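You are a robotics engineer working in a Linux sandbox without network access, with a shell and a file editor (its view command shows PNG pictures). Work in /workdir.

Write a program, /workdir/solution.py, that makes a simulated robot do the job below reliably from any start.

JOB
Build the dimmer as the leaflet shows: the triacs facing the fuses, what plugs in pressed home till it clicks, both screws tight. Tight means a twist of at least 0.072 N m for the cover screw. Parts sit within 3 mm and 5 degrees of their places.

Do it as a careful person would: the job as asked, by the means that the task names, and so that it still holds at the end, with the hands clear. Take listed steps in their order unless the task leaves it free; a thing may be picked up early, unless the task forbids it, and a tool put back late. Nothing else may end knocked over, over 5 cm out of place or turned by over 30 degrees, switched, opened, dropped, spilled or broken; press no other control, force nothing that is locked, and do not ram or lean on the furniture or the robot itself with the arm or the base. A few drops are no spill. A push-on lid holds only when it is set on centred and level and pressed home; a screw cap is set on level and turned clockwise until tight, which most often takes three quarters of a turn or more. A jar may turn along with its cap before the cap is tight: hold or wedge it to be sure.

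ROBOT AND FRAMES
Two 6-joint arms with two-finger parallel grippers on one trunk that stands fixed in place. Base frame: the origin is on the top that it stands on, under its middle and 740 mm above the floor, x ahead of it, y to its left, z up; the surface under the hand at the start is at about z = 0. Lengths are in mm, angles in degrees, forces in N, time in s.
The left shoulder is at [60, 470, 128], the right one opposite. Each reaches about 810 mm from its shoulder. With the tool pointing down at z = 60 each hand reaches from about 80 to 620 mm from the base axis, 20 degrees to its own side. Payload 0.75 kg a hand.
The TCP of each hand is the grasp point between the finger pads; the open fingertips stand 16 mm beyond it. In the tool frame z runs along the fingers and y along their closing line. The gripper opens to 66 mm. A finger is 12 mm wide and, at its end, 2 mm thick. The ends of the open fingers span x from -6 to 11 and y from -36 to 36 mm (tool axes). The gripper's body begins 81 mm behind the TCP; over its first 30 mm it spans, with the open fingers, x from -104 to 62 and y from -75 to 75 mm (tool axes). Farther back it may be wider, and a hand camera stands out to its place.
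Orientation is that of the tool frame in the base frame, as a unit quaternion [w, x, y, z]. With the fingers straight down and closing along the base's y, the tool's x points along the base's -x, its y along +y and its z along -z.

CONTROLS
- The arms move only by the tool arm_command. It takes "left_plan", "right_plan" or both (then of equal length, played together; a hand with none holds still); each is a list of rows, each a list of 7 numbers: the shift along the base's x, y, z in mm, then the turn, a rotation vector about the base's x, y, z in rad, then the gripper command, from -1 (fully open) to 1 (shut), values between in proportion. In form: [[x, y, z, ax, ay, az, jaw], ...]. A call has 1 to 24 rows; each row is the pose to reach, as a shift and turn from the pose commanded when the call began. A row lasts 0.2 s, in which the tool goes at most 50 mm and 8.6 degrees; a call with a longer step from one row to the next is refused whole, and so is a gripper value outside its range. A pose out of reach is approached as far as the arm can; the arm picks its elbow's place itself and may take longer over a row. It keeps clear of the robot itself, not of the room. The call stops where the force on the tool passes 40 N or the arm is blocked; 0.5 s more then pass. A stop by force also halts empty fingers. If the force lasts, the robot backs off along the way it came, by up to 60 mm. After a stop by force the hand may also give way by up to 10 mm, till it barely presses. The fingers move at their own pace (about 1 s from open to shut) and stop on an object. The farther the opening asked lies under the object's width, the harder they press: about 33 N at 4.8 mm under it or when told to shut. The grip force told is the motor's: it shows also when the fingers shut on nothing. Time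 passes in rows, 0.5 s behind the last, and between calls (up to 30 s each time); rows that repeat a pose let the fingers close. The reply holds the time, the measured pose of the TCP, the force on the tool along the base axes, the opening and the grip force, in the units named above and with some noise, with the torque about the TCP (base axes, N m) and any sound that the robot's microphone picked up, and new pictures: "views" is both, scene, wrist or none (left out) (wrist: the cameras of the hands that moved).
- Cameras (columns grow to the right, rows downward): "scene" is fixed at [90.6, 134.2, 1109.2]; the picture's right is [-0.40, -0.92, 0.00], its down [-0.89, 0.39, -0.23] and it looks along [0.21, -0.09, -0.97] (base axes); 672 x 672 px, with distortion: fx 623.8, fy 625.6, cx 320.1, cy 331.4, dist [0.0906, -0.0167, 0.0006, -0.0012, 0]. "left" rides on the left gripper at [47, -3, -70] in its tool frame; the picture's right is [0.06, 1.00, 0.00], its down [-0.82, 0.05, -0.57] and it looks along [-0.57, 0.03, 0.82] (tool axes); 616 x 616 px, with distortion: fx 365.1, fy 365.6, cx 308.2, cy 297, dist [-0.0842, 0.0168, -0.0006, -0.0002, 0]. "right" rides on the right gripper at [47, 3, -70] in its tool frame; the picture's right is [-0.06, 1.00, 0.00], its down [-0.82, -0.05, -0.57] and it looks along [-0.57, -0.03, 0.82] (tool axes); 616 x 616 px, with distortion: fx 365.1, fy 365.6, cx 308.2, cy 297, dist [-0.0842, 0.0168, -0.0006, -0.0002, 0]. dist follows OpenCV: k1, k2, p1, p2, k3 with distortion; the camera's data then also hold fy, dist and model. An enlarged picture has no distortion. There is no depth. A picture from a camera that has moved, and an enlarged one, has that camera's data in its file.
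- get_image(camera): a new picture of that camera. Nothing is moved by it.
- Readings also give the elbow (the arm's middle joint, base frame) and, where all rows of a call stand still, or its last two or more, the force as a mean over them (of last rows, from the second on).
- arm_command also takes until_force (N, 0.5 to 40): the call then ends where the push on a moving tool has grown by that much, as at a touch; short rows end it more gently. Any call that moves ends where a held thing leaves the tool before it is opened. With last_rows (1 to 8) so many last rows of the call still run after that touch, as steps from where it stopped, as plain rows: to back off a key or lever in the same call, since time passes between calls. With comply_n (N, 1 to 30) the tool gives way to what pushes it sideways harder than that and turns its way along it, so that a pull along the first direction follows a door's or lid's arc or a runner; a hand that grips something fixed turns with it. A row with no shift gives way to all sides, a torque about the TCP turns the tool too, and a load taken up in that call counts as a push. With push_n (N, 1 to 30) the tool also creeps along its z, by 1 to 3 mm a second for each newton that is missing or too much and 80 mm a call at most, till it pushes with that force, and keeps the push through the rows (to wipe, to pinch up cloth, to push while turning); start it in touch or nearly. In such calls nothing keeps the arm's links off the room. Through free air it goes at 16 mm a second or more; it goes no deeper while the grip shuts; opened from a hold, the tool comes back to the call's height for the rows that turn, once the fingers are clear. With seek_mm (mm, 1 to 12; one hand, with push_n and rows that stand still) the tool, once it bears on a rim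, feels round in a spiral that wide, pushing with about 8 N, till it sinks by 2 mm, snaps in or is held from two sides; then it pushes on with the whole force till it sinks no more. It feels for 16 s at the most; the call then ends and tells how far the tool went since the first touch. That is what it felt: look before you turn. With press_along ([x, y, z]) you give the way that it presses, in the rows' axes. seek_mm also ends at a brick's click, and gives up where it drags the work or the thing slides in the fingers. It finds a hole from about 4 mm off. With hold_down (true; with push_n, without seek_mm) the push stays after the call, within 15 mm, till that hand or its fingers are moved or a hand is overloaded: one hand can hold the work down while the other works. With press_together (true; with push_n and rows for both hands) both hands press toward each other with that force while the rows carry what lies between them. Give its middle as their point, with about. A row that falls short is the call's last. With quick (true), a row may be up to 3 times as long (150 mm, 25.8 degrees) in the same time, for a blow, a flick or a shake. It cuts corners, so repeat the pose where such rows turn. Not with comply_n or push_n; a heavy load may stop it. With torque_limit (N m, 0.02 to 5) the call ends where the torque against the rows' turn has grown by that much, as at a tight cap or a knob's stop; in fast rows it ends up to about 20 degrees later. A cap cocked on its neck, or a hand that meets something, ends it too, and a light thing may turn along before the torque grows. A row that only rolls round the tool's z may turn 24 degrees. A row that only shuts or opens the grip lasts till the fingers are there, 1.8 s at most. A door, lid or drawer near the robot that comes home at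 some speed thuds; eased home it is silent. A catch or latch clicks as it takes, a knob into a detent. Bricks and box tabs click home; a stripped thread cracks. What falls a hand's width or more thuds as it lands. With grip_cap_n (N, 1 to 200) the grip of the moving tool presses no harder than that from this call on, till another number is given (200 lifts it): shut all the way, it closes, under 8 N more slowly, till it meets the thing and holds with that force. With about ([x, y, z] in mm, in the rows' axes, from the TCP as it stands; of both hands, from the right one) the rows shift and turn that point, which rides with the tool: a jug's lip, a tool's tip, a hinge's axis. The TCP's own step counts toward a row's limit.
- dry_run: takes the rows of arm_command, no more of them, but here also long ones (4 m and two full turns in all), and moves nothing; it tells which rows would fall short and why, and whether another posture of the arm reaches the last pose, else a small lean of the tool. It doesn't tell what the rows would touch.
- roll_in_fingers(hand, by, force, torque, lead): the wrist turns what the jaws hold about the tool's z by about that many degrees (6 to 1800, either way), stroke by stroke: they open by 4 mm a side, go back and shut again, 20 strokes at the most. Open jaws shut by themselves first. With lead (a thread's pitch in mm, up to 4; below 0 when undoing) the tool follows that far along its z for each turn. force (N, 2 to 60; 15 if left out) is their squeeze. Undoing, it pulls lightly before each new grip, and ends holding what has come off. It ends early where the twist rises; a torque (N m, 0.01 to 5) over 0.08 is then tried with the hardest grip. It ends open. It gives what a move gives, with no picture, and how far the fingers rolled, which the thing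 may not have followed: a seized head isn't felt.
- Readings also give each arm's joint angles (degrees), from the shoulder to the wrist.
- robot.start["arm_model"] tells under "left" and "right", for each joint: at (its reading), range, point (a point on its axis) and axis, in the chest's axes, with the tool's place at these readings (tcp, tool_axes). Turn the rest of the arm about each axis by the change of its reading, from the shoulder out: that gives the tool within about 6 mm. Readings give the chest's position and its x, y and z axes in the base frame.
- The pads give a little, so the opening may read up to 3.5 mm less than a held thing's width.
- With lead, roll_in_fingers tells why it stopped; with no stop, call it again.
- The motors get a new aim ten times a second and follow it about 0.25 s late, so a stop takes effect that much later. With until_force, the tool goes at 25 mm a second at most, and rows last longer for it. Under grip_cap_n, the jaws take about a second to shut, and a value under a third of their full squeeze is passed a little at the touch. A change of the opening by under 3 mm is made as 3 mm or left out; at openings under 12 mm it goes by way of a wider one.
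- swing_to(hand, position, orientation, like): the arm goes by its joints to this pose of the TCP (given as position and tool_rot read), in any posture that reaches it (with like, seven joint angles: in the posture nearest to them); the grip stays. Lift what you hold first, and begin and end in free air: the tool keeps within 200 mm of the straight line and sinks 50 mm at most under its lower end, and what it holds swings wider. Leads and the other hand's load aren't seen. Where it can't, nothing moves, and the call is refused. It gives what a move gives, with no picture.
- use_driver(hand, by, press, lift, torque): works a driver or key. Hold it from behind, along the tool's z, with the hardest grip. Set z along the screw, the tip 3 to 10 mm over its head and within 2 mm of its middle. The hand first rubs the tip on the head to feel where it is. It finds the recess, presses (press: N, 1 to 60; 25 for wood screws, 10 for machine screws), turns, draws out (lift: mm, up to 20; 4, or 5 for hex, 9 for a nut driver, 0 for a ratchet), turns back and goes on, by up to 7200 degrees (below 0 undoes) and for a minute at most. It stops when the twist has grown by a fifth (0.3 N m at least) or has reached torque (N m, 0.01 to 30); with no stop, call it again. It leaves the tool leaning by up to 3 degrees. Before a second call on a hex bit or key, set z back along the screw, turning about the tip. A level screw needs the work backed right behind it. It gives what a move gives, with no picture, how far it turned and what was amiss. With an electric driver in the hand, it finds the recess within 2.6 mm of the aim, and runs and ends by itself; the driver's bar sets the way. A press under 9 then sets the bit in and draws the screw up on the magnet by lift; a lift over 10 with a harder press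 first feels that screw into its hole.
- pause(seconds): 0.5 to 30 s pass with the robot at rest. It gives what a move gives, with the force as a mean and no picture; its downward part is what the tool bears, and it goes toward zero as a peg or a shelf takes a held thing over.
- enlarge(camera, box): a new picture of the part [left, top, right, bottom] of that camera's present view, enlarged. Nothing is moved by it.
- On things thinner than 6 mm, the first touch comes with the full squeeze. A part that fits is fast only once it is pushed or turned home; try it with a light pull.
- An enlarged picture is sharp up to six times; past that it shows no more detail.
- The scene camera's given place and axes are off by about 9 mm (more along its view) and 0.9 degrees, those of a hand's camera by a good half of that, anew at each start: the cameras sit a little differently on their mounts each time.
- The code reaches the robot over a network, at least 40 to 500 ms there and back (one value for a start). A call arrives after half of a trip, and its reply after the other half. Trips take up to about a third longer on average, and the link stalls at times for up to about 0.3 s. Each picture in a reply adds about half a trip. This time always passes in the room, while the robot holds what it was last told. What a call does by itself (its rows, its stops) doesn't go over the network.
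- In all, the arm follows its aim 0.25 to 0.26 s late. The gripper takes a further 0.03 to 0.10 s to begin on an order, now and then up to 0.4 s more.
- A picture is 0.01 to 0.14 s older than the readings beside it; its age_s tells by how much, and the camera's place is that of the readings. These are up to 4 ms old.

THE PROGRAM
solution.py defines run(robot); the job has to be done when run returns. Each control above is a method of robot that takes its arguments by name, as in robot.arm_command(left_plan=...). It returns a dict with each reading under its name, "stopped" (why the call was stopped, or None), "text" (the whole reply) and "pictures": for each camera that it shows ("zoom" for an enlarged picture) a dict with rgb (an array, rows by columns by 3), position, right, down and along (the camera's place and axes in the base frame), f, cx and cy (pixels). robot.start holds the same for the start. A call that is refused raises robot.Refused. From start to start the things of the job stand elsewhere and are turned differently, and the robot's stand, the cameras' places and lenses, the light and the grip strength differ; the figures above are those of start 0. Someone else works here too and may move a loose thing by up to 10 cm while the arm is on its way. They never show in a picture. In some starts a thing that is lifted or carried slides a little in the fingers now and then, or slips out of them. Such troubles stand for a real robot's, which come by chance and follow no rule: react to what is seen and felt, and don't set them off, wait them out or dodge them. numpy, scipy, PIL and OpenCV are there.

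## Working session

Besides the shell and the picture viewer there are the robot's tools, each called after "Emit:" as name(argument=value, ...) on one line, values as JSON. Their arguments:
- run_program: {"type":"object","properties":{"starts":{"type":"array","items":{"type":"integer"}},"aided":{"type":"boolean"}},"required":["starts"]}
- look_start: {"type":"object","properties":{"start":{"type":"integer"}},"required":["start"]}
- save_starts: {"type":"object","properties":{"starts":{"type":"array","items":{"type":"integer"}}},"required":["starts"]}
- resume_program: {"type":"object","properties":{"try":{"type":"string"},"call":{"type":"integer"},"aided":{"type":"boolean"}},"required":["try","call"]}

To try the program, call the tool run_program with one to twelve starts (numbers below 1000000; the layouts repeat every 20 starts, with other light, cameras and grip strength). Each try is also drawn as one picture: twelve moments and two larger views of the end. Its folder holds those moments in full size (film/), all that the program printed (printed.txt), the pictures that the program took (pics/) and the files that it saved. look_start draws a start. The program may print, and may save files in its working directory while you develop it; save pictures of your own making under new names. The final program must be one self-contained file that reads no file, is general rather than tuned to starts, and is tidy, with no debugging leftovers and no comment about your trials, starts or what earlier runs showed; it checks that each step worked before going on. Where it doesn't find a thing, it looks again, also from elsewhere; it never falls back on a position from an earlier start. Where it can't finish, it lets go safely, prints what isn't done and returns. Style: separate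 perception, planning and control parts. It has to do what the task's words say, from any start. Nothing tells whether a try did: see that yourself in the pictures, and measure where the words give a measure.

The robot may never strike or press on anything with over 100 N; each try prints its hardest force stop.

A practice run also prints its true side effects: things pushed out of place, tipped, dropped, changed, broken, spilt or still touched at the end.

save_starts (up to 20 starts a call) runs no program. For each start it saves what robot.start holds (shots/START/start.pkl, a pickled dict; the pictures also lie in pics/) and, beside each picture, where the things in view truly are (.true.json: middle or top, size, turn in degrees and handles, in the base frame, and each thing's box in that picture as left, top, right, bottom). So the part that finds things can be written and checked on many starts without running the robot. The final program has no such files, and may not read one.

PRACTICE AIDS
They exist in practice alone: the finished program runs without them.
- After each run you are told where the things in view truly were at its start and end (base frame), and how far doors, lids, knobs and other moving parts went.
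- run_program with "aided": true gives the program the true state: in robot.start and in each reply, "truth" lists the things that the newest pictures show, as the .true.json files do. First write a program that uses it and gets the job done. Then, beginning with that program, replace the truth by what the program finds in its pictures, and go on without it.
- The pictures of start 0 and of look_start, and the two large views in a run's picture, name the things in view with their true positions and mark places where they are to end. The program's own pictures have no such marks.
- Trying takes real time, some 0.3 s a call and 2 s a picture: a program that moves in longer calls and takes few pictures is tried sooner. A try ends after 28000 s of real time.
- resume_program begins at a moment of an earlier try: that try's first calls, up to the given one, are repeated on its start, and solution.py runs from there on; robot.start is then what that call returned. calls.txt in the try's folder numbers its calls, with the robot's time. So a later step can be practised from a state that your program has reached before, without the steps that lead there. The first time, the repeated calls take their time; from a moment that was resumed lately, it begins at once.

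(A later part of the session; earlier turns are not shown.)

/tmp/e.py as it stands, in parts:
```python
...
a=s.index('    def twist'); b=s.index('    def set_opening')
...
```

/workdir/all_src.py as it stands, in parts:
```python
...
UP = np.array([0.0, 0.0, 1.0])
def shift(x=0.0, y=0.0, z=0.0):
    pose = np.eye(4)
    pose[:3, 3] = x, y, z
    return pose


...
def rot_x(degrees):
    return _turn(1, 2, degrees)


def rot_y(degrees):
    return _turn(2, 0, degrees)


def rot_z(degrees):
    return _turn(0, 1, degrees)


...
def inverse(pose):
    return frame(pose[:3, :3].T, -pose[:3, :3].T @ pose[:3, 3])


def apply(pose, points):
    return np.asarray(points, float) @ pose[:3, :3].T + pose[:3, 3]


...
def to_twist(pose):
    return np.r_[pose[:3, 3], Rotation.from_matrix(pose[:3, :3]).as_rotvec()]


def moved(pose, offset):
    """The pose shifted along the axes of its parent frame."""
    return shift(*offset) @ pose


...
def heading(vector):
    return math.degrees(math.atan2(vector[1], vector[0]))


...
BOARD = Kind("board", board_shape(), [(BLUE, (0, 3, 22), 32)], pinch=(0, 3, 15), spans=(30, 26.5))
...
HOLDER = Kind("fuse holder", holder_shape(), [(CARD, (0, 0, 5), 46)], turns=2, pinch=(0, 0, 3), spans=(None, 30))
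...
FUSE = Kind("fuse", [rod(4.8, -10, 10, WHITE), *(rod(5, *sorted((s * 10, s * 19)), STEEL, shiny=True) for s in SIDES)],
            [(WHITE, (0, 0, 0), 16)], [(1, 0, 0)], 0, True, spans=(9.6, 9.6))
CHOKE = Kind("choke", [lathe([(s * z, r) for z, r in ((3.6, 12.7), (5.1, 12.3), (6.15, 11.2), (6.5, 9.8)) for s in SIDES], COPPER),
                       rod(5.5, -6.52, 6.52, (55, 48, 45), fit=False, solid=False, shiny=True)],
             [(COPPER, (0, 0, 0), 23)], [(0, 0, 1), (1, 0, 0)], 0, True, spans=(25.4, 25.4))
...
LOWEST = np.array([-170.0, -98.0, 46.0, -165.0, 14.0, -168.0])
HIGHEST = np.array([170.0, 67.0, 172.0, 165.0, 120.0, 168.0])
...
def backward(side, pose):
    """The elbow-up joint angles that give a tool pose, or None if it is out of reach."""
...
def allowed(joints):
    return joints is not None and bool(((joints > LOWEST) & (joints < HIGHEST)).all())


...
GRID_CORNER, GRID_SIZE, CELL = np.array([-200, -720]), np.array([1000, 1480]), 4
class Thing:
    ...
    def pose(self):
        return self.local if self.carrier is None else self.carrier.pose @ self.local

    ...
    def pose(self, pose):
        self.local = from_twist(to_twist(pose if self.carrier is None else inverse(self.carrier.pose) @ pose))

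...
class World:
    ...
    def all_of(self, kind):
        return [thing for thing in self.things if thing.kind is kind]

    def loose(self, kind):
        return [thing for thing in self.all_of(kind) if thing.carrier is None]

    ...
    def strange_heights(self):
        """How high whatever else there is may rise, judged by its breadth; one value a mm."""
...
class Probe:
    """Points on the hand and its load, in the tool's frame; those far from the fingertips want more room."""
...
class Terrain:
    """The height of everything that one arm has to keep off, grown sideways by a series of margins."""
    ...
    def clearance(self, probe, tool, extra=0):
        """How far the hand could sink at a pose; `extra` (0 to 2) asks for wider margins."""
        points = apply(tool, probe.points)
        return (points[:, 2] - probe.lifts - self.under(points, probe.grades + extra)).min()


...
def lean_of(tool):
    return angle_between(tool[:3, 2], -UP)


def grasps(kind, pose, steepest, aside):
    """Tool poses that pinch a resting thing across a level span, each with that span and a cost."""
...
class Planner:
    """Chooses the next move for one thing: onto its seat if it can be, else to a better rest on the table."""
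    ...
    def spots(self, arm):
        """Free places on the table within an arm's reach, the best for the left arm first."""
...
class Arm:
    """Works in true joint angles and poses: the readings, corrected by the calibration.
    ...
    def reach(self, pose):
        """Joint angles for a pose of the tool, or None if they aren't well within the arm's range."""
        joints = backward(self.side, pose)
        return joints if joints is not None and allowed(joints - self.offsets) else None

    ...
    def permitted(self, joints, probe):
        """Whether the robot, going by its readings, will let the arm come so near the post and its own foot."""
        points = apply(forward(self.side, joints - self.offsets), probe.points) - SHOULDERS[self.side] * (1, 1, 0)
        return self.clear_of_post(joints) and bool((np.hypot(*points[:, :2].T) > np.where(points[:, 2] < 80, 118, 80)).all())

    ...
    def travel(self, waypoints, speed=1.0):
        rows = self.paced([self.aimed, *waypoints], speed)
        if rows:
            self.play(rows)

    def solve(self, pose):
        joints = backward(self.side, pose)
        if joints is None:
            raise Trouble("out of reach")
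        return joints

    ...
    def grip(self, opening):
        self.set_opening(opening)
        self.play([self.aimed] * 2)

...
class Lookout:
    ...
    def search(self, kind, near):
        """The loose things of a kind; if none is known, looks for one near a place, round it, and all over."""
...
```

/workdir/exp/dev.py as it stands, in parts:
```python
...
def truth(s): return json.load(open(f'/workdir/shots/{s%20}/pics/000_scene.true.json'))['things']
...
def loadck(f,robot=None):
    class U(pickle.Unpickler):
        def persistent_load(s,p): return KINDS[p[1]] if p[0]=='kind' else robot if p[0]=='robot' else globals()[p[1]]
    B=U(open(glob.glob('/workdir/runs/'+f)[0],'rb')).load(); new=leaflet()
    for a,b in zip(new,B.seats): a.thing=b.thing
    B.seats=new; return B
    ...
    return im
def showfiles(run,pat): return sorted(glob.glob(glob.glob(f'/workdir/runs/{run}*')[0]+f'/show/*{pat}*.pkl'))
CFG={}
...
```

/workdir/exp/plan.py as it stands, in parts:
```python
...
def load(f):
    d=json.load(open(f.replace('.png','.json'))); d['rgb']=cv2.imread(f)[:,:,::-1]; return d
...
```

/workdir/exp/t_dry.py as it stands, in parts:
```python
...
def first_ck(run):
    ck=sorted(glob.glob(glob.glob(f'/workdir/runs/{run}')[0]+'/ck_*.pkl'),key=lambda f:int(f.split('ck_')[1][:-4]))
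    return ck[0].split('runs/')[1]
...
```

```bash
cd /workdir && for r in 111 112 113 116 118; do echo == $r; ./lg 052_start$r | grep -E "STEP|TROUBLE|MOVE|gone|Trace|END" | cut -c1-130 | tail -22; done
```

```text
== 111
[97|263] TROUBLE 1 fit the board stopped in row 6 (left hand): the held thing left the tool; the commanded pose is now the measure
[103|274] MOVE left board [418.98 -11.31 0.] cost 11 lean 20 20 True
[129|333] STEP 2 fit the fuse
[129|333] MOVE left fuse [298.96 474.24 10.8] cost 14 lean 0 23 True
[148|378] STEP 3 fit the fuse
[148|378] MOVE left fuse [255.84 481.27 10.79] cost 14 lean 0 23 True
[168|428] STEP 4 fit the choke
[168|428] MOVE left choke [346.65 394.14 6.53] cost 7 lean 0 0 True
[189|476] STEP 5 fit the choke
[189|476] TROUBLE 5 fit the choke there is no way to take the choke
[196|493] TROUBLE 5 fit the choke there is no way to take the choke
[203|508] MOVE left choke [338.3 205.14 39.22] cost 0 lean 0 0 True
[207|521] TROUBLE 5 fit the choke the choke is not where it was
[214|532] MOVE left choke [342.54 208.14 39.22] cost 7 lean 0 0 True
[217|542] TROUBLE 5 fit the choke the choke is not where it was
[283|656] TROUBLE 5 fit the choke the choke is not to be found
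[291|672] MOVE left choke [343.61 208.67 39.22] cost 7 lean 0 0 True
[294|681] TROUBLE 5 fit the choke the choke is not where it was
[301|691] MOVE left choke [338.24 207.26 39.22] cost 0 lean 0 0 True
[304|699] TROUBLE 5 fit the choke the choke is not where it was
[321|723] TROUBLE 5 fit the choke there is no way to take the choke
[325|733] END rss 271 cpu 68
== 112
[0|0] STEP 0 find the parts
[54|123] STEP 1 fit the board
[54|123] MOVE left board [442.25 14.67 -0.] cost 9 lean 20 20 True
[82|197] STEP 2 fit the fuse
[82|197] MOVE left fuse [216.71 467.93 10.8] cost 36 lean 50 50 [340. 500. 5.]
[98|233] MOVE left fuse [340. 500. 5.] cost 7 lean 0 23 True
[117|280] STEP 3 fit the fuse
[117|280] TROUBLE 3 fit the fuse there is no way to take the fuse
[124|294] TROUBLE 3 fit the fuse there is no way to take the fuse
[189|408] TROUBLE 3 fit the fuse the fuse is not to be found
[197|426] TROUBLE 3 fit the fuse there is no way to take the fuse
[204|441] TROUBLE 3 fit the fuse there is no way to take the fuse
[269|558] TROUBLE 3 fit the fuse the fuse is not to be found
[277|576] TROUBLE 3 fit the fuse there is no way to take the fuse
[284|591] TROUBLE 3 fit the fuse there is no way to take the fuse
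[288|600] END rss 271 cpu 74
== 113
[0|0] STEP 0 find the parts
[51|112] STEP 1 fit the board
[51|112] TROUBLE 1 fit the board there is no way to take the board
[58|139] TROUBLE 1 fit the board there is no way to take the board
[124|251] TROUBLE 1 fit the board the board is not to be found
[131|268] TROUBLE 1 fit the board there is no way to take the board
[138|280] TROUBLE 1 fit the board there is no way to take the board
[204|391] TROUBLE 1 fit the board the board is not to be found
[211|408] TROUBLE 1 fit the board there is no way to take the board
[218|420] TROUBLE 1 fit the board there is no way to take the board
[222|430] END rss 268 cpu 75
== 116
[0|0] STEP 0 find the parts
[71|165] STEP 1 fit the board
[71|165] MOVE right board [440.59 -58.64 -0.] cost 17 lean 10 10 [420. -40. 0.]
[95|248] MOVE right board [439.11 -59.95 -0.] cost 17 lean 10 10 [420. -40. 0.]
[110|287] MOVE left board [420. -40. 0.] cost 35 lean 30 30 True
[135|345] STEP 2 fit the fuse
[135|345] MOVE left fuse [227.83 460.12 10.79] cost 14 lean 0 23 True
[151|382] STEP 3 fit the fuse
[210|493] TROUBLE 3 fit the fuse the fuse is not to be found
[276|619] TROUBLE 3 fit the fuse the fuse is not to be found
[342|741] TROUBLE 3 fit the fuse the fuse is not to be found
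[360|776] TROUBLE 3 fit the fuse there is no way to take the fuse
[377|806] TROUBLE 3 fit the fuse there is no way to take the fuse
[442|925] TROUBLE 3 fit the fuse the fuse is not to be found
[508|1050] TROUBLE 3 fit the fuse the fuse is not to be found
[516|1068] TROUBLE 3 fit the fuse there is no way to take the fuse
[520|1077] END rss 269 cpu 132
== 118
[0|0] STEP 0 find the parts
[47|104] STEP 1 fit the board
[47|104] TROUBLE 1 fit the board there is no way to take the board
[54|132] TROUBLE 1 fit the board there is no way to take the board
[120|252] TROUBLE 1 fit the board the board is not to be found
[127|271] TROUBLE 1 fit the board there is no way to take the board
[134|282] TROUBLE 1 fit the board there is no way to take the board
[201|405] TROUBLE 1 fit the board the board is not to be found
[208|422] TROUBLE 1 fit the board there is no way to take the board
[215|434] TROUBLE 1 fit the board there is no way to take the board
[219|443] END rss 266 cpu 77
```

```bash
cd /workdir && cat > exp/why.py <<'EOF'
from dev import *
import dev, collections
def cks(run):
    d=glob.glob(f'/workdir/runs/{run}')[0]
    return [f.split('runs/')[1] for f in sorted(glob.glob(d+'/ck_*.pkl'),key=lambda f:int(f.split('ck_')[1][:-4]))]
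def reason(pl,arm,tool,opening,*left_out):
    j=backward(arm.side,tool)
    if j is None: return 'far'
    q=j-arm.offsets
    if not allowed(q): return 'joint%s'%np.where((q<=LOWEST)|(q>=HIGHEST))[0]
    T,pr=pl.terrain(arm,*left_out),pl.probe(opening)
    if T.clearance(pr,tool)<=0: return 'terrain'
    if arm.reach(moved(tool,45*UP)) is None: return 'above'
    if T.clearance(pr,tool,2)<=-100: return 'tall'
    if not arm.permitted(j,pr): return 'permit'
    return 'ok'
def mapimg(B,arm=None):
    T=Terrain(B.world,arm or B.left); h=T.layers[0]; s=B.world.strange_heights()
    im=cv2.applyColorMap(np.uint8(np.clip(np.sqrt(h)*22,0,255)),cv2.COLORMAP_VIRIDIS); im[s>0]=im[s>0]*0.6+np.array([0,0,100])
    im=np.ascontiguousarray(im[::-1,::-1])
    for t in B.world.things:
        if t.carrier is None:
            p=(GRID_SIZE-1-(t.pose[:2,3]-GRID_CORNER)).astype(int); cv2.putText(im,t.kind.name[:5],(p[1]+6,p[0]),0,0.4,(255,255,255),1)
    return im[100:850,100:1100]
EOF
cat > /tmp/t1.py <<'EOF'
from why import *
ims=[]
for run in ('052_start113','052_start118'):
    B=loadck(cks(run)[0]); b=B.world.all_of(BOARD)[0]; print(run,b.pose[:3,3],heading(b.pose[:3,0]),B.world.things[0].pose[:3,3],heading(B.world.things[0].pose[:3,0]))
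    pl=Planner(B.world,(B.left,B.right),b)
    for arm in (B.left,B.right):
        print(arm.side,collections.Counter((round(lean_of(t)),reason(pl,arm,t,s+14)) for t,s,c in grasps(BOARD,b.pose,36,0)))
    print(pl.spots(B.right)[:10], len(pl.spots(B.right)))
    ims.append(mapimg(B))
cv2.imwrite('/tmp/a.png',cv2.resize(np.vstack(ims),None,fx=0.8,fy=0.8,interpolation=cv2.INTER_AREA))
EOF
./py /tmp/t1.py
```

```text
052_start113 [513.84   9.24  -0.  ] -97.00834208989299 [387.95 224.83   0.  ] -88.72482318657667
left Counter({(10, 'far'): 8, (20, 'far'): 6, (0, 'far'): 4, (30, 'far'): 4, (35, 'far'): 4, (20, 'joint[2]'): 2, (30, 'terrain'): 2, (35, 'terrain'): 2, (30, 'joint[2]'): 2, (35, 'joint[2]'): 2})
right Counter({(10, 'far'): 8, (20, 'far'): 8, (30, 'far'): 6, (0, 'far'): 4, (35, 'far'): 4, (35, 'joint[2]'): 2, (30, 'joint[2]'): 2, (35, 'above'): 1, (35, 'ok'): 1})
[(np.float64(7.180088371923716), (np.int64(160), np.int64(60))), (np.float64(8.248505273631904), (np.int64(180), np.int64(140))), (np.float64(8.500454455741037), (np.int64(180), np.int64(100))), (np.float64(9.355385957164165), (np.int64(180), np.int64(120))), (np.float64(9.592767114129401), (np.int64(160), np.int64(40))), (np.float64(9.91941758086428), (np.int64(180), np.int64(40))), (np.float64(10.83360927950529), (np.int64(180), np.int64(20))), (np.float64(11.661741025079897), (np.int64(200), np.int64(0))), (np.float64(12.307561849370751), (np.int64(440), np.int64(40))), (np.float64(13.022712286943047), (np.int64(460), np.int64(40)))] 97
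052_start118 [513.11   0.7    0.  ] -88.47496748883299 [380.8  216.48  -0.  ] -89.97869838436814
left Counter({(10, 'far'): 8, (20, 'far'): 8, (0, 'far'): 4, (30, 'far'): 4, (30, 'joint[2]'): 4, (35, 'far'): 4, (35, 'joint[2]'): 2, (35, 'above'): 2})
right Counter({(10, 'far'): 8, (20, 'far'): 8, (0, 'far'): 4, (30, 'far'): 4, (30, 'joint[2]'): 4, (35, 'far'): 4, (35, 'joint[2]'): 3, (35, 'terrain'): 1})
[(np.float64(6.951989940400543), (np.int64(180), np.int64(100))), (np.float64(7.076650321505314), (np.int64(180), np.int64(120))), (np.float64(7.3362104024130295), (np.int64(160), np.int64(100))), (np.float64(7.722033540817855), (np.int64(140), np.int64(100))), (np.float64(7.728244688698335), (np.int64(160), np.int64(80))), (np.float64(8.08531773358299), (np.int64(140), np.int64(80))), (np.float64(8.109230601145754), (np.int64(120), np.int64(100))), (np.float64(8.159365442323349), (np.int64(160), np.int64(120))), (np.float64(8.497613775619689), (np.int64(100), np.int64(100))), (np.float64(8.54840669373044), (np.int64(120), np.int64(120)))] 110
```

View /tmp/a.png

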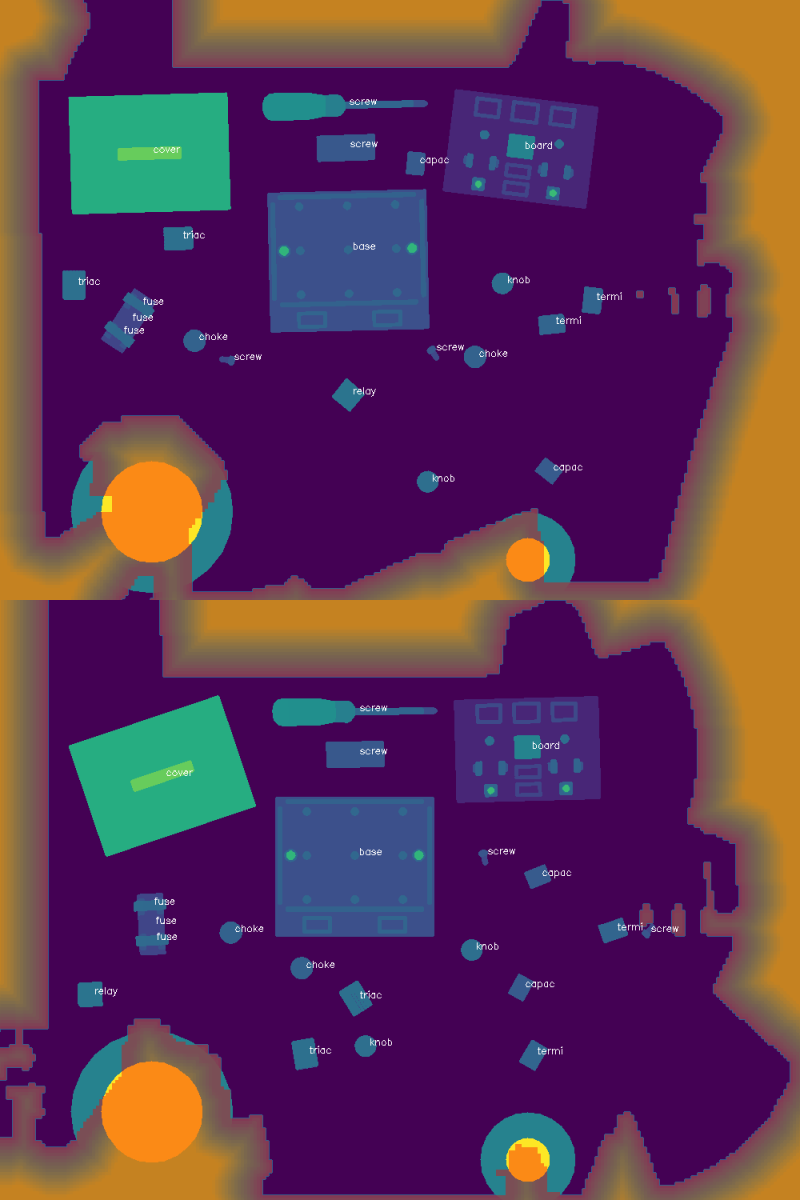

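```bash
cd /workdir && cat > /tmp/t2.py <<'EOF'
from why import *
ims=[]
for run,kind in (('052_start111',CHOKE),('052_start112',FUSE),('052_start116',FUSE)):
    B=loadck(cks(run)[-1]); print(run,[(t.kind.name,t.pose[:3,3].round()) for t in B.world.loose(kind)+B.world.all_of(HOLDER)], B.left.offsets)
    for b in B.world.loose(kind)+B.world.all_of(HOLDER)*(kind is FUSE):
      pl=Planner(B.world,(B.left,B.right),b)
      for aside in ((0,) if b.kind is not HOLDER else (-22,22)):
        print(b.kind.name,aside,sorted(collections.Counter((round(lean_of(t)),reason(pl,B.left,t,s+7)) for t,s,c in grasps(b.kind,b.pose,55,aside)).items()))
    ims.append(mapimg(B)[250:,:600])
cv2.imwrite('/tmp/a.png',cv2.resize(np.hstack(ims),None,fx=0.8,fy=0.8,interpolation=cv2.INTER_AREA))
EOF
./py /tmp/t2.py
```

```text
052_start111 [('choke', array([ 63., 344.,   7.])), ('fuse holder', array([276., 478.,   0.]))] [ 0.07 -0.08 -0.08 -1.66 -2.76  0.88]
choke 0 [((0, 'joint[5]'), 1), ((0, 'permit'), 1), ((0, 'tall'), 4), ((0, 'terrain'), 18), ((10, 'joint[5]'), 4), ((10, 'permit'), 7), ((10, 'terrain'), 37), ((20, 'joint[2 5]'), 1), ((20, 'joint[2]'), 5), ((20, 'joint[5]'), 3), ((20, 'permit'), 10), ((20, 'terrain'), 29), ((30, 'joint[2]'), 10), ((30, 'joint[5]'), 5), ((30, 'permit'), 12), ((30, 'terrain'), 21), ((35, 'joint[2]'), 10), ((35, 'joint[5]'), 5), ((35, 'permit'), 12), ((35, 'terrain'), 21), ((40, 'joint[0 2]'), 3), ((40, 'joint[2]'), 7), ((40, 'joint[5]'), 6), ((40, 'permit'), 11), ((40, 'terrain'), 21), ((45, 'joint[0 2]'), 2), ((45, 'joint[0]'), 1), ((45, 'joint[2 5]'), 1), ((45, 'joint[2]'), 7), ((45, 'joint[5]'), 7), ((45, 'permit'), 7), ((45, 'terrain'), 23), ((50, 'joint[0 2]'), 1), ((50, 'joint[0]'), 2), ((50, 'joint[2 5]'), 1), ((50, 'joint[2]'), 8), ((50, 'joint[5]'), 8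), ((50, 'permit'), 1), ((50, 'terrain'), 27), ((55, 'joint[0]'), 1), ((55, 'joint[2]'), 5), ((55, 'terrain'), 18)]
052_start112 [('fuse', array([174., 459.,  11.])), ('fuse holder', array([196., 464.,   0.]))] [ 0.01  0.53 -0.38  2.6   0.23  0.83]
fuse 0 [((0, 'terrain'), 2), ((10, 'terrain'), 4), ((20, 'terrain'), 4), ((30, 'terrain'), 4), ((35, 'terrain'), 4), ((40, 'terrain'), 4), ((45, 'terrain'), 4), ((50, 'terrain'), 4), ((55, 'terrain'), 2)]
fuse holder -22 [((0, 'terrain'), 2), ((10, 'joint[5]'), 1), ((10, 'terrain'), 3), ((20, 'joint[2]'), 1), ((20, 'joint[5]'), 1), ((20, 'terrain'), 2), ((30, 'joint[2]'), 2), ((30, 'joint[5]'), 1), ((30, 'terrain'), 1), ((35, 'joint[2]'), 2), ((35, 'joint[5]'), 1), ((35, 'terrain'), 1), ((40, 'joint[2]'), 2), ((40, 'joint[5]'), 1), ((40, 'terrain'), 1), ((45, 'joint[2]'), 2), ((45, 'joint[5]'), 1), ((45, 'terrain'), 1), ((50, 'joint[2 5]'), 1), ((50, 'joint[2]'), 1), ((50, 'joint[5]'), 1), ((50, 'terrain'), 1), ((55, 'joint[2]'), 1), ((55, 'terrain'), 1)]
fuse holder 22 [((0, 'ok'), 1), ((0, 'terrain'), 1), ((10, 'ok'), 1), ((10, 'permit'), 1), ((10, 'terrain'), 2), ((20, 'joint[2]'), 1), ((20, 'joint[5]'), 1), ((20, 'ok'), 1), ((20, 'terrain'), 1), ((30, 'joint[2]'), 2), ((30, 'joint[5]'), 1), ((30, 'ok'), 1), ((35, 'joint[2]'), 2), ((35, 'joint[5]'), 1), ((35, 'ok'), 1), ((40, 'joint[2]'), 2), ((40, 'joint[5]'), 1), ((40, 'ok'), 1), ((45, 'joint[2]'), 2), ((45, 'joint[5]'), 1), ((45, 'ok'), 1), ((50, 'joint[2]'), 2), ((50, 'joint[5]'), 1), ((50, 'terrain'), 1), ((55, 'joint[2]'), 1), ((55, 'terrain'), 1)]
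052_start116 [('fuse holder', array([207., 454.,   0.]))] [-0.11  0.25 -0.07  1.3   1.38  1.68]
fuse holder -22 [((0, 'permit'), 1), ((0, 'terrain'), 1), ((10, 'ok'), 1), ((10, 'permit'), 1), ((10, 'terrain'), 2), ((20, 'ok'), 1), ((20, 'permit'), 1), ((20, 'terrain'), 2), ((30, 'joint[2]'), 2), ((30, 'joint[5]'), 1), ((30, 'terrain'), 1), ((35, 'joint[2]'), 2), ((35, 'joint[5]'), 1), ((35, 'terrain'), 1), ((40, 'joint[2]'), 2), ((40, 'joint[5]'), 1), ((40, 'terrain'), 1), ((45, 'joint[2]'), 2), ((45, 'joint[5]'), 1), ((45, 'terrain'), 1), ((50, 'joint[2]'), 2), ((50, 'joint[5]'), 1), ((50, 'terrain'), 1), ((55, 'joint[2]'), 1), ((55, 'terrain'), 1)]
fuse holder 22 [((0, 'ok'), 1), ((0, 'terrain'), 1), ((10, 'ok'), 1), ((10, 'permit'), 1), ((10, 'terrain'), 2), ((20, 'ok'), 1), ((20, 'terrain'), 3), ((30, 'joint[2]'), 1), ((30, 'joint[5]'), 1), ((30, 'terrain'), 2), ((35, 'joint[2]'), 2), ((35, 'joint[5]'), 1), ((35, 'terrain'), 1), ((40, 'joint[2]'), 2), ((40, 'joint[5]'), 1), ((40, 'terrain'), 1), ((45, 'joint[2]'), 2), ((45, 'joint[5]'), 1), ((45, 'terrain'), 1), ((50, 'joint[2]'), 2), ((50, 'joint[5]'), 1), ((50, 'terrain'), 1), ((55, 'joint[2]'), 1), ((55, 'terrain'), 1)]
```

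View /tmp/a.png

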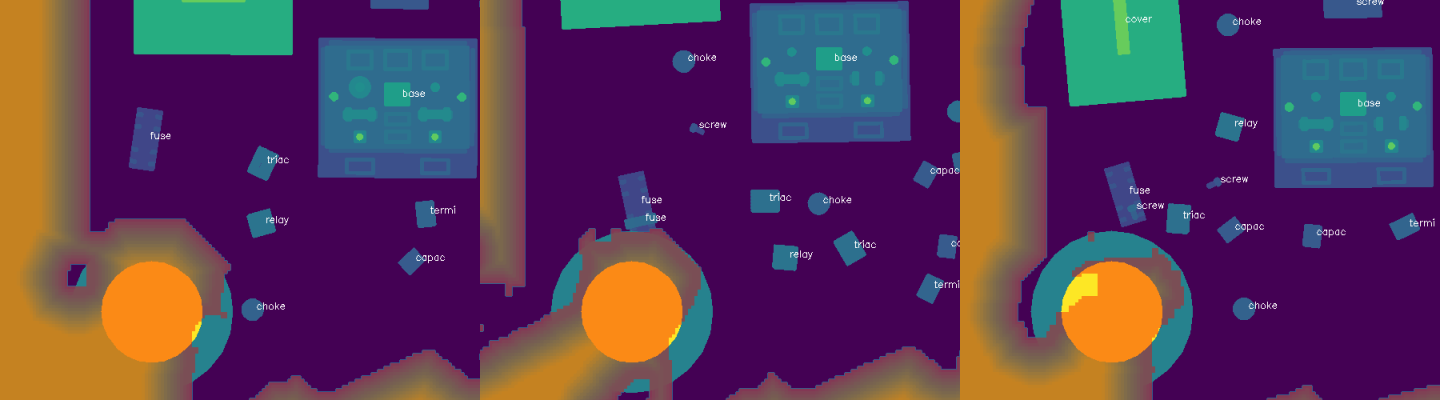

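```bash
cd /workdir && ls exp; grep -l dry_run exp/*.py; cat > /tmp/t3.py <<'EOF'
from dev import *
rows=[]
for s in range(20):
    for t in truth(s):
        p=t.get('middle') or t.get('top')
        rows.append((s,t['name'],p))
print(truth(0)[3])
def r(p,c): return round(math.hypot(p[0]-c[0],p[1]-c[1]))
print(sorted((r(p,(60,470)),s,n,round(heading(np.array(p)-(60,470,0)))) for s,n,p in rows)[:24])
print(sorted((r(p,(0,0)),s,n) for s,n,p in rows)[:10])
print(sorted(((min(r(p,(60,470)),r(p,(60,-470))),s,n,p[:2]) for s,n,p in rows if 'eaflet' not in n),reverse=True)[:14])
print([(s,r(p,(60,470)),p[:2]) for s,n,p in rows if 'driver' in n])
print([(s,r(p,(60,470)),p[:2]) for s,n,p in rows if n.startswith('cover') and 'screw' not in n])
EOF
./py /tmp/t3.py
```

```text
bundle.py
dev.py
e1.py
e10.py
e11.py
e12.py
e13.py
e14.py
e2.py
e20.py
e21.py
e22.py
e23.py
e24.py
e25.py
e26.py
e27.py
e28.py
e29.py
e3.py
e30.py
e4.py
e5.py
e6.py
e7.py
e8.py
e9.py
go.py
harness.py
lib0.py
plan.py
show.py
sub.py
survey.py
t_base.py
t_cal.py
t_cal2.py
t_cal3.py
t_cal4.py
t_cal5.py
t_cov.py
t_cov2.py
t_detect.py
t_drv.py
t_drv2.py
t_drv3.py
t_drv4.py
t_drv5.py
t_dry.py
t_fb.py
t_fit.py
t_model.py
t_plan.py
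t_rel.py
t_sag.py
t_scr.py
t_stock.py
t_twin.py
why.py
x_reach.py
x_tip.py
exp/e1.py
exp/e10.py
exp/e9.py
exp/x_reach.py
{'name': 'dimmer cover', 'centre': [462.0, 466.0, 41.0], 'size': [196.0, 144.0, 81.0], 'yaw': -88.0, 'tilt': 0, 'foot_top_z': [0.0, 81.0], 'box': [14, 300, 137, 428]}Traceback (most recent call last):
  File "/tmp/t3.py", line 9, in <module>
    print(sorted((r(p,(60,470)),s,n,round(heading(np.array(p)-(60,470,0)))) for s,n,p in rows)[:24])
          ~~~~~~^^^^^^^^^^^^^^^^^^^^^^^^^^^^^^^^^^^^^^^^^^^^^^^^^^^^^^^^^^^^^^^^^^^^^^^^^^^^^^
  File "/tmp/t3.py", line 9, in <genexpr>
    print(sorted((r(p,(60,470)),s,n,round(heading(np.array(p)-(60,470,0)))) for s,n,p in rows)[:24])
                  ~^^^^^^^^^^^^
  File "/tmp/t3.py", line 8, in r
    def r(p,c): return round(math.hypot(p[0]-c[0],p[1]-c[1]))
                                        ~^^^
TypeError: 'NoneType' object is not subscriptable
```

```bash
cd /workdir && sed -i "s/t.get('middle') or t.get('top')/t['centre']/" /tmp/t3.py && ./py /tmp/t3.py; cat exp/x_reach.py; cat exp/e10.py | head -40
```

```text
{'name': 'dimmer cover', 'centre': [462.0, 466.0, 41.0], 'size': [196.0, 144.0, 81.0], 'yaw': -88.0, 'tilt': 0, 'foot_top_z': [0.0, 81.0], 'box': [14, 300, 137, 428]}
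[(114, 12, 'cartridge fuse', -8), (121, 17, 'cartridge fuse', -9), (124, 11, 'ring choke', -93), (126, 9, 'cartridge fuse', 15), (130, 2, 'cartridge fuse', -3), (132, 16, 'cartridge fuse', -10), (136, 6, 'ring choke', -5), (137, 19, 'triac module', -78), (139, 1, 'cartridge fuse', 15), (145, 1, 'triac module', -21), (147, 16, 'triac module', -35), (153, 9, 'ring choke', -22), (155, 4, 'triac module', 15), (157, 12, 'cartridge fuse', -3), (160, 17, 'cartridge fuse', -1), (161, 0, 'triac module', 13), (164, 7, 'triac module', -80), (164, 14, 'ring choke', 14), (166, 16, 'ring choke', -88), (169, 2, 'cartridge fuse', -11), (169, 15, 'cartridge fuse', -8), (171, 9, 'cartridge fuse', 16), (172, 16, 'cartridge fuse', -4), (182, 1, 'cartridge fuse', 11)]
[(91, 4, 'yellow capacitor'), (93, 13, 'yellow capacitor'), (94, 14, 'terminal block'), (102, 1, 'yellow capacitor'), (111, 5, 'black knob'), (112, 11, 'black knob'), (121, 15, 'black knob'), (121, 18, 'terminal block'), (126, 12, 'terminal block'), (130, 3, 'black knob')]
[(707, 10, 'yellow capacitor', [592.0, 4.0]), (645, 18, 'dimmer board', [503.0, -1.0]), (635, 13, 'dimmer board', [490.0, -3.0]), (617, 4, 'dimmer board', [490.0, -27.0]), (616, 1, 'dimmer board', [496.0, -35.0]), (613, 8, 'dimmer board', [490.0, -33.0]), (606, 9, 'dimmer board', [465.0, -19.0]), (600, 6, 'dimmer board', [476.0, -38.0]), (600, 5, 'dimmer board', [489.0, -50.0]), (597, 12, 'dimmer board', [436.0, 6.0]), (597, 0, 'dimmer board', [445.0, -14.0]), (593, 3, 'dimmer board', [433.0, 9.0]), (588, 14, 'dimmer board', [468.0, -46.0]), (579, 15, 'terminal block', [401.0, -2.0])]
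[]
[]
def run(robot):
    a=Arm(robot,'left')
    f=open('log.txt','w')
    for sh in (10,25,40):
        rows=[np.array([-40,sh,e,0,min(180-sh-e+11.2-11.2,118),0.]) for e in (70,60,50,46,43,40,37,34,30,25,20,15)]
        P=[forward('left',r) for r in rows]
        plan=[[*map(float,p[:3,3]-a.aim[:3,3]),*map(float,to_twist(p@inverse(a.aim))[3:]),a.jaw] for p in P]
        print(sh,robot.dry_run(left_plan=plan)['text'][:900],file=f,flush=True)
    a.travel([np.array([-40,20,70,0,90,0.])])
    for e in (55,48,44,40,36,32,28):
        try: a.travel([np.array([-40,20+(70-e)/2,e,0,90+(70-e)/2,0.])])
        except Trouble as t: print('T',t,file=f)
        print(e,a.reply['left_joint angles'],a.reply['text'].split('\n')[0][:200],file=f,flush=True)
def run(robot):
    import pickle,re
    a=Arm(robot,'left'); out=[]
    rng=np.random.default_rng(1)
    a.travel([a.solve(shift(60,470,120)@rot_z(-20)@shift(300)@rot_y(180))])
    for k in range(420):
        if k%140==0: op=(66,40,14)[k//140]; a.grip(op)
        az=rng.uniform(-45,10); roll=rng.choice([rng.uniform(-40,40),rng.uniform(-150,150)]); lr=rng.uniform(0,60); lt=rng.normal(0,15); z=rng.choice([18,18,18,rng.uniform(20,160)])
        if k%140<12: az,lt,z=-20,0,18; roll=(0,90,150)[k%140%3]; lr=(0,20,40,60)[k%140//3]
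        rs=np.arange(230,20,-10.); P=[shift(60,470,z)@rot_z(az)@shift(r)@rot_x(lt)@rot_y(lr)@rot_z(roll)@rot_y(180) for r in rs]
        P=[shift(60,470,120)@rot_z(az)@shift(300)@rot_x(lt/2)@rot_y(lr/2)@rot_z(roll/2)@rot_y(180),moved(P[0],(0,0,30))]+P
        plan=[[*map(float,p[:3,3]-a.aim[:3,3]),*map(float,to_twist(p@inverse(a.aim))[3:]),a.jaw] for p in P]
        try: t=robot.dry_run(left_plan=plan)['text']
        except Exception as e: t='REF '+str(e)
        out.append((op,az,roll,lr,lt,z,t))
    pickle.dump(out,open('dry.pkl','wb'))
```

```bash
cd /workdir && for r in runs/050_*; do echo $r $(tail -1 $r/printed.txt | cut -c1-60) $(grep -c TROUBLE $r/log.txt); done; ./lg 050_start110 | grep -E "TROUBLE|MOVE" | cut -c1-120 | head -30; ./py - <<'EOF'
from dev import *
for s in (10,): 
    for t in truth(s): print(t['name'],t['centre'],t['yaw'])
EOF
```

```text
runs/050_start101 The dimmer is built. 1
runs/050_start102 Not done: 20 put the screwdriver back, 21 fit the knob, 22 f 19
runs/050_start103 The dimmer is built. 3
runs/050_start104 Not done: 14 fit the screw, 15 fit the screw, 16 run the scr 9
runs/050_start105 The dimmer is built. 2
runs/050_start106 The dimmer is built. 1
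runs/050_start107 The dimmer is built. 1
runs/050_start108 The dimmer is built. 6
runs/050_start109 The dimmer is built. 0
runs/050_start110 The dimmer is built. 1
[47|99] MOVE left board [452.61 -46.7 -0.] cost 38 lean 35 35 True
[72|164] MOVE left fuse [302.36 489. 10.8] cost 14 lean 10 18 True
[101|233] MOVE left fuse [344.62 500.98 10.8] cost 14 lean 0 23 True
[123|286] MOVE left choke [235.36 312.11 6.53] cost 0 lean 0 0 True
[145|339] MOVE left choke [352.44 434.9 6.51] cost 7 lean 0 0 True
[165|384] MOVE right capacitor [592.37 3.98 5.49] cost 26 lean 45 45 [80. 160. 10.]
[182|438] MOVE right capacitor [592.37 3.98 5.49] cost 28 lean 45 45 [80. 160. 10.]
[186|447] MOVE right capacitor [591.83 -1.26 5.49] cost 27 lean 45 45 [80. 160. 10.]
[205|497] MOVE left capacitor [80. 160. 10.] cost 11 lean 10 10 True
[230|555] MOVE left capacitor [178.57 8.57 5.5] cost 1 lean 0 0 [140. 40. 5.5]
[234|566] MOVE left capacitor [180.65 8.1 5.5] cost 13 lean 50 40 [140. 40. 10.]
[248|599] MOVE left capacitor [140. 40. 10.] cost 14 lean 0 0 True
[272|652] MOVE left relay [199.63 473.29 10.] cost 41 lean 20 20 [180. 200. 10.]
[277|666] MOVE left relay [199.84 474.45 10.] cost 30 lean 40 50 [180. 200. 14.]
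[290|696] MOVE left relay [180. 200. 14.] cost 0 lean 0 0 True
[313|749] MOVE left triac [251.2 482.91 9.] cost 16 lean 35 55 [180. 200. 17.]
[330|786] MOVE left triac [180. 200. 17.] cost 0 lean 0 0 True
[353|842] MOVE left triac [149.94 304.37 9.] cost 3 lean 0 0 [180. 200. 9.]
[369|878] MOVE left triac [180. 200. 9.] cost 11 lean 35 55 [160. 200. 17.]
[386|918] MOVE left triac [160. 200. 17.] cost 0 lean 0 0 True
[408|969] MOVE left terminal block [294.39 75.29 7.1] cost 12 lean 35 55 [220. 60. 10.5]
[424|1006] MOVE left terminal block [220. 60. 10.5] cost 0 lean 0 0 True
[445|1050] MOVE left terminal block [502.97 98.85 7.1] cost 31 lean 35 55 [220. 60. 10.5]
[460|1082] MOVE left terminal block [220. 60. 10.5] cost 0 lean 0 0 True
[480|1125] MOVE left cover [491.5 444.93 -0.01] cost 8 lean 0 0 True
[511|1191] MOVE left screw [376.88 353.06 4.54] cost 24 lean 20 20 [380. 400. 4.54]
[527|1226] MOVE left screw [380. 400. 4.54] cost 14 lean 50 28 True
[549|1269] MOVE left screw [165.29 115.77 4.54] cost 17 lean 35 43 True
[716|1628] TROUBLE 18 tighten the screw stopped in row 6 (left hand): the held thing left the tool; the commanded pose i
[825|1835] MOVE left knob [316.67 0.66 8.99] cost 0 lean 0 0 True
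dimmer board [452.0, -46.0, 31.0] -86.0
ring choke [352.0, 436.0, 7.0] -148.0
ring choke [235.0, 312.0, 7.0] 60.0
dimmer cover [491.0, 445.0, 41.0] -94.0
cartridge fuse [301.0, 490.0, 11.0] -74.0
triac module [149.0, 305.0, 9.0] -77.0
yellow capacitor [179.0, 9.0, 6.0] 174.0
terminal block [294.0, 75.0, 7.0] -59.0
black knob [316.0, 1.0, 9.0] 162.0
cover screw [380.0, 353.0, 3.0] 25.0
cartridge fuse [344.0, 501.0, 11.0] -74.0
triac module [250.0, 483.0, 9.0] -1.0
yellow capacitor [592.0, 4.0, 6.0] -40.0
terminal block [502.0, 99.0, 7.0] -70.0
black knob [111.0, -116.0, 9.0] 32.0
cover screw [166.0, 118.0, 3.0] 104.0
```

```bash
cd /workdir && cat > exp/x_foot.py <<'EOF'
def run(robot):
    import pickle,re
    a=Arm(robot,'left'); out=[]
    rng=np.random.default_rng(1)
    a.travel([a.solve(shift(60,470,120)@rot_z(-40)@shift(260)@rot_y(180))])
    for k in range(500):
        if k%250==0: op=(39,17)[k//250]; a.grip(op)
        az=rng.uniform(-110,25); roll=rng.choice([rng.uniform(-25,25),rng.uniform(-150,150)]); lr=rng.uniform(0,45); lt=rng.choice([0,rng.normal(0,15)]); z=rng.choice([17,17,rng.uniform(12,70)])
        rs=np.r_[170,155,np.arange(146,105,-2.)]; P=[shift(60,470,z)@rot_z(az)@shift(r)@rot_x(lt)@rot_y(lr)@rot_z(roll)@rot_y(180) for r in rs]
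        P=[shift(60,470,100)@rot_z(az)@shift(260)@rot_x(lt/2)@rot_y(lr/2)@rot_z(roll/2)@rot_y(180)]+P
        plan=[[*map(float,p[:3,3]-a.aim[:3,3]),*map(float,to_twist(p@inverse(a.aim))[3:]),a.jaw] for p in P]
        try: t=robot.dry_run(left_plan=plan)['text']
        except Exception as e: t='REF '+str(e)
        out.append((op,az,roll,lr,lt,z,t,P))
    pickle.dump(out,open('dry.pkl','wb'))
def P(*a): pass
EOF
./build exp/x_foot.py
```

```text
(no output)
```

Emit:
run_program(starts=[11])

```text
start 11: the program ran to its end; ended at 100 s after 503 calls; force stops 0; side effects: none; picture: runs/053_start11/film.png
truly, at the start (base frame, mm): dimmer board middle [456.0, -66.0, 31.0], turned -86.0 degrees; ring choke middle [335.0, 398.0, 7.0], turned 122.0 degrees; ring choke middle [53.0, 346.0, 7.0], turned -24.0 degrees; dimmer cover middle [445.0, 397.0, 41.0], turned -90.0 degrees; cartridge fuse middle [245.0, 484.0, 11.0], turned -99.0 degrees; triac module middle [148.0, 14.0, 9.0], turned 94.0 degrees; yellow capacitor middle [265.0, 12.0, 6.0], turned -45.0 degrees; terminal block middle [220.0, -18.0, 7.0], turned -108.0 degrees; black knob middle [254.0, -95.0, 9.0], turned -49.0 degrees; cover screw middle [311.0, -25.0, 3.0], turned -175.0 degrees; cartridge fuse middle [288.0, 477.0, 11.0], turned -99.0 degrees; triac module middle [236.0, 334.0, 9.0], turned 65.0 degrees; yellow capacitor middle [115.0, 147.0, 6.0], turned 135.0 degrees; terminal block middle [174.0, 130.0, 7.0], turned -173.0 degrees; black knob middle [37.0, -106.0, 9.0], turned 138.0 degrees; cover screw middle [437.0, 55.0, 3.0], turned -144.0 degrees
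truly, at the end (base frame, mm): dimmer board middle [456.0, -66.0, 31.0], turned -86.0 degrees; ring choke middle [335.0, 398.0, 7.0], turned 122.0 degrees; ring choke middle [53.0, 346.0, 7.0], turned -24.0 degrees; dimmer cover middle [445.0, 397.0, 41.0], turned -90.0 degrees; cartridge fuse middle [245.0, 484.0, 11.0], turned -99.0 degrees; triac module middle [148.0, 14.0, 9.0], turned 94.0 degrees; yellow capacitor middle [265.0, 12.0, 6.0], turned -45.0 degrees; terminal block middle [220.0, -18.0, 7.0], turned -108.0 degrees; black knob middle [254.0, -95.0, 9.0], turned -49.0 degrees; cover screw middle [311.0, -25.0, 3.0], turned -175.0 degrees; cartridge fuse middle [288.0, 477.0, 11.0], turned -99.0 degrees; triac module middle [236.0, 334.0, 9.0], turned 65.0 degrees; yellow capacitor middle [115.0, 147.0, 6.0], turned 135.0 degrees; terminal block middle [174.0, 130.0, 7.0], turned -173.0 degrees; black knob middle [37.0, -106.0, 9.0], turned 138.0 degrees; cover screw middle [437.0, 55.0, 3.0], turned -144.0 degrees
```

```bash
cd /workdir && cat > /tmp/t4.py <<'EOF'
from dev import *
import re,collections
out=pickle.load(open('runs/053_start11/dry.pkl','rb'))
for o in out[:4]: print(o[:6],o[6][:600],'\n')
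print(collections.Counter(re.sub(r'[\d.]+','N',l)[:110] for o in out for l in o[6].split('\n')).most_common(12))
EOF
./py /tmp/t4.py
```

```text
(39, -40.904080665465344, np.float64(-106.75211618410988), 14.032415340471845, np.float64(6.69561858546017), np.float64(17.0)) left hand would fall short: row 4, 5, 6, 7, 8, 9, 10, 11, 12, 13, 14, 15, 16, 17, 18, 19, 20, 21, 22, 23, 24 (row 4: the arm would meet the robot's body; short by 8.0 mm and 0.0 degrees; no clear posture reaches the last pose from here) 

(39, -35.804852164136975, np.float64(-23.62204433784658), 24.21644909486752, np.float64(0.0), np.float64(29.585300098915408)) left hand would fall short: row 11, 12, 13, 14, 15, 16, 17, 18, 19, 20, 21, 22, 23, 24 (row 11: the arm would meet the robot's body; short by 4.0 mm and 0.0 degrees; no clear posture reaches the last pose from here) 

(39, -48.77778492011205, np.float64(-29.066104065861225), 11.804100319883227, np.float64(0.0), np.float64(17.0)) left hand would fall short: row 9, 10, 11, 12, 13, 14, 15, 16, 17, 18, 19, 20, 21, 22, 23, 24 (row 9: the arm would meet the robot's body; short by 5.0 mm and 0.0 degrees; no clear posture reaches the last pose from here) 

(39, 22.399521973167225, np.float64(23.08285968318934), 24.35520849963454, np.float64(-6.332856173645303), np.float64(17.0)) left hand would fall short: row 11, 12, 13, 14, 15, 16, 17, 18, 19, 20, 21, 22, 23, 24 (row 11: the arm would meet the robot's body; short by 3.0 mm and 0.0 degrees; no clear posture reaches the last pose from here) 

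[("left hand would fall short: row N, N, N, N, N, N, N, N, N (row N: the arm would meet the robot's body; short b", 42), ("left hand would fall short: row N, N, N, N, N, N, N, N, N, N, N (row N: the arm would meet the robot's body; s", 41), ("left hand would fall short: row N, N, N, N, N, N, N, N (row N: the arm would meet the robot's body; short by N", 39), ("left hand would fall short: row N, N, N, N, N, N, N, N, N, N, N, N, N (row N: the arm would meet the robot's b", 38), ("left hand would fall short: row N, N, N, N, N, N, N, N, N, N (row N: the arm would meet the robot's body; shor", 37), ('left hand would fall short: row N, N, N, N, N, N, N, N, N, N, N, N, N, N, N, N, N, N, N, N, N (row N: the arm ', 34), ("left hand would fall short: row N, N, N, N, N, N, N, N, N, N, N, N (row N: the arm would meet the robot's body", 34), ("left hand would fall short: row N, N, N, N, N, N, N, N, N, N, N, N, N, N (row N: the arm would meet the robot'", 31), ("left hand would fall short: row N, N, N, N, N, N, N (row N: the arm would meet the robot's body; short by N mm", 30), ('left hand would fall short: row N, N, N, N, N, N, N, N, N, N, N, N, N, N, N, N (row N: the arm would meet the ', 27), ('left hand would fall short: row N, N, N, N, N, N, N, N, N, N, N, N, N, N, N (row N: the arm would meet the rob', 21), ('left hand would fall short: row N, N, N, N, N, N, N, N, N, N, N, N, N, N, N, N, N (row N: the arm would meet t', 21)]
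```

```bash
cd /workdir && cat > /tmp/t4.py <<'EOF'
from dev import *
import re,collections
out=pickle.load(open('runs/053_start11/dry.pkl','rb'))
rows=[]
for op,az,roll,lr,lt,z,t,P in out:
    m=re.search(r'\(row (\d+): ([^;]*); short by ([\d.]+)',t)
    if not m: continue
    k=int(m[1])-1
    if 'body' not in m[2] or k<4: continue
    # last ok row = k-1
    pr=Probe(op); pts=apply(P[k-1],pr.points)-(60,470,0); r=np.hypot(*pts[:,:2].T)
    j=backward('left',P[k-1])
    low=pts[:,2]<80
    i=np.where(low)[0][r[low].argmin()]
    rows.append((op,az,roll,lr,lt,z,r[low].min(),pts[i,2],heading(pts[i]),r[~low].min(),r[pts[:,2]<40].min() if (pts[:,2]<40).any() else 0,j[2]))
R=np.array(rows); print(len(R))
print(np.percentile(R[:,6],[0,5,25,50,75,95,100]))
im=np.full((500,1400,3),255,np.uint8)
for r in R:
    if r[9]<86: continue
    c=tuple(int(x) for x in cv2.applyColorMap(np.uint8([[min(r[7]*3,255)]]),cv2.COLORMAP_JET)[0,0])
    cv2.circle(im,(int((r[8]+125)*4),int(500-(r[6]-100)*12)),3,c,-1)
    cv2.circle(im,(int(700+r[7]*8),int(500-(r[6]-100)*12)),3,c if r[0]>20 else (0,0,0),-1)
for v in range(100,140,5): cv2.line(im,(0,500-(v-100)*12),(1400,500-(v-100)*12),(200,200,200)); cv2.putText(im,str(v),(0,500-(v-100)*12),0,.5,(0,0,0))
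cv2.imwrite('/tmp/a.png',im)
EOF
./py /tmp/t4.py
```

```text
451
[ 91.18  98.18 104.68 108.3  112.36 115.43 117.65]
```

View /tmp/a.png

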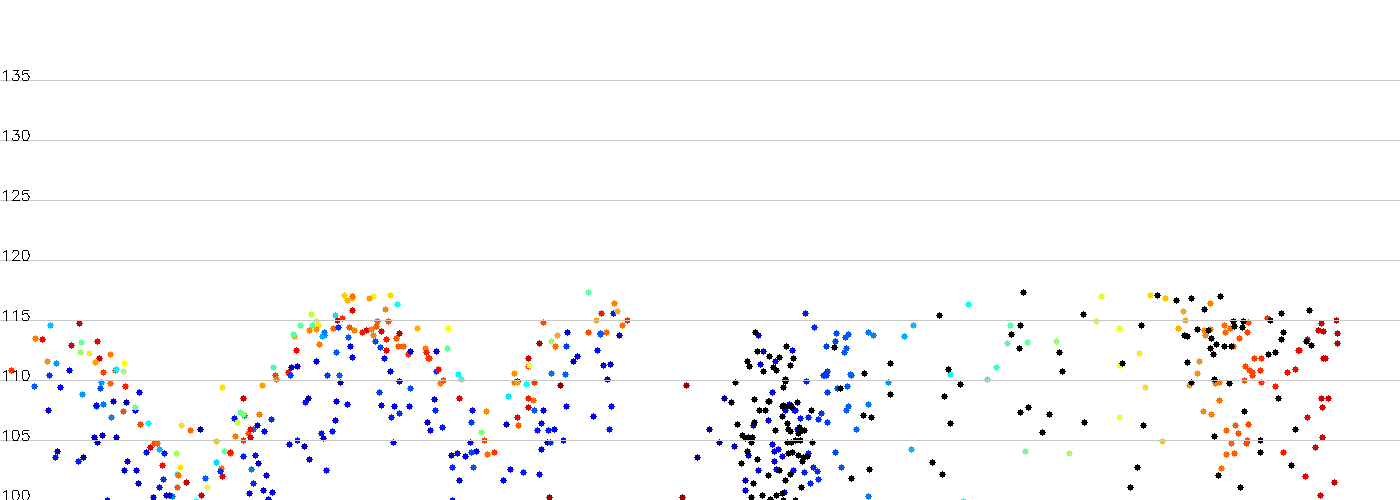

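```bash
cd /workdir && cat > /tmp/t5.py <<'EOF'
from dev import *
import re,collections
out=pickle.load(open('runs/053_start11/dry.pkl','rb'))
S=4
ims=[np.full((900,700,3),255,np.uint8) for _ in range(2)]
prs={op:Probe(op) for op in (39,17)}
for op,az,roll,lr,lt,z,t,P in out:
    m=re.search(r'\(row (\d+): ([^;]*); short by ([\d.]+)',t)
    k=int(m[1])-1 if m else 24
    if k<2: continue
    pts=apply(P[k-1],prs[op].points)-(60,470,0)
    for im,(lo,hi) in zip(ims,((-5,30),(30,75))):
        for p in pts[(pts[:,2]>lo)&(pts[:,2]<hi)&(np.hypot(*pts[:,:2].T)<128)]:
            cv2.circle(im,(int(200+p[0]*3.6),int(350-p[1]*3.6)),1,(255,0,0),-1)
for im in ims:
    for r in (100,110,118): cv2.circle(im,(200,350),int(r*3.6),(0,0,255),1)
cv2.imwrite('/tmp/a.png',np.hstack(ims))
EOF
./py /tmp/t5.py
```

```text
(no output)
```

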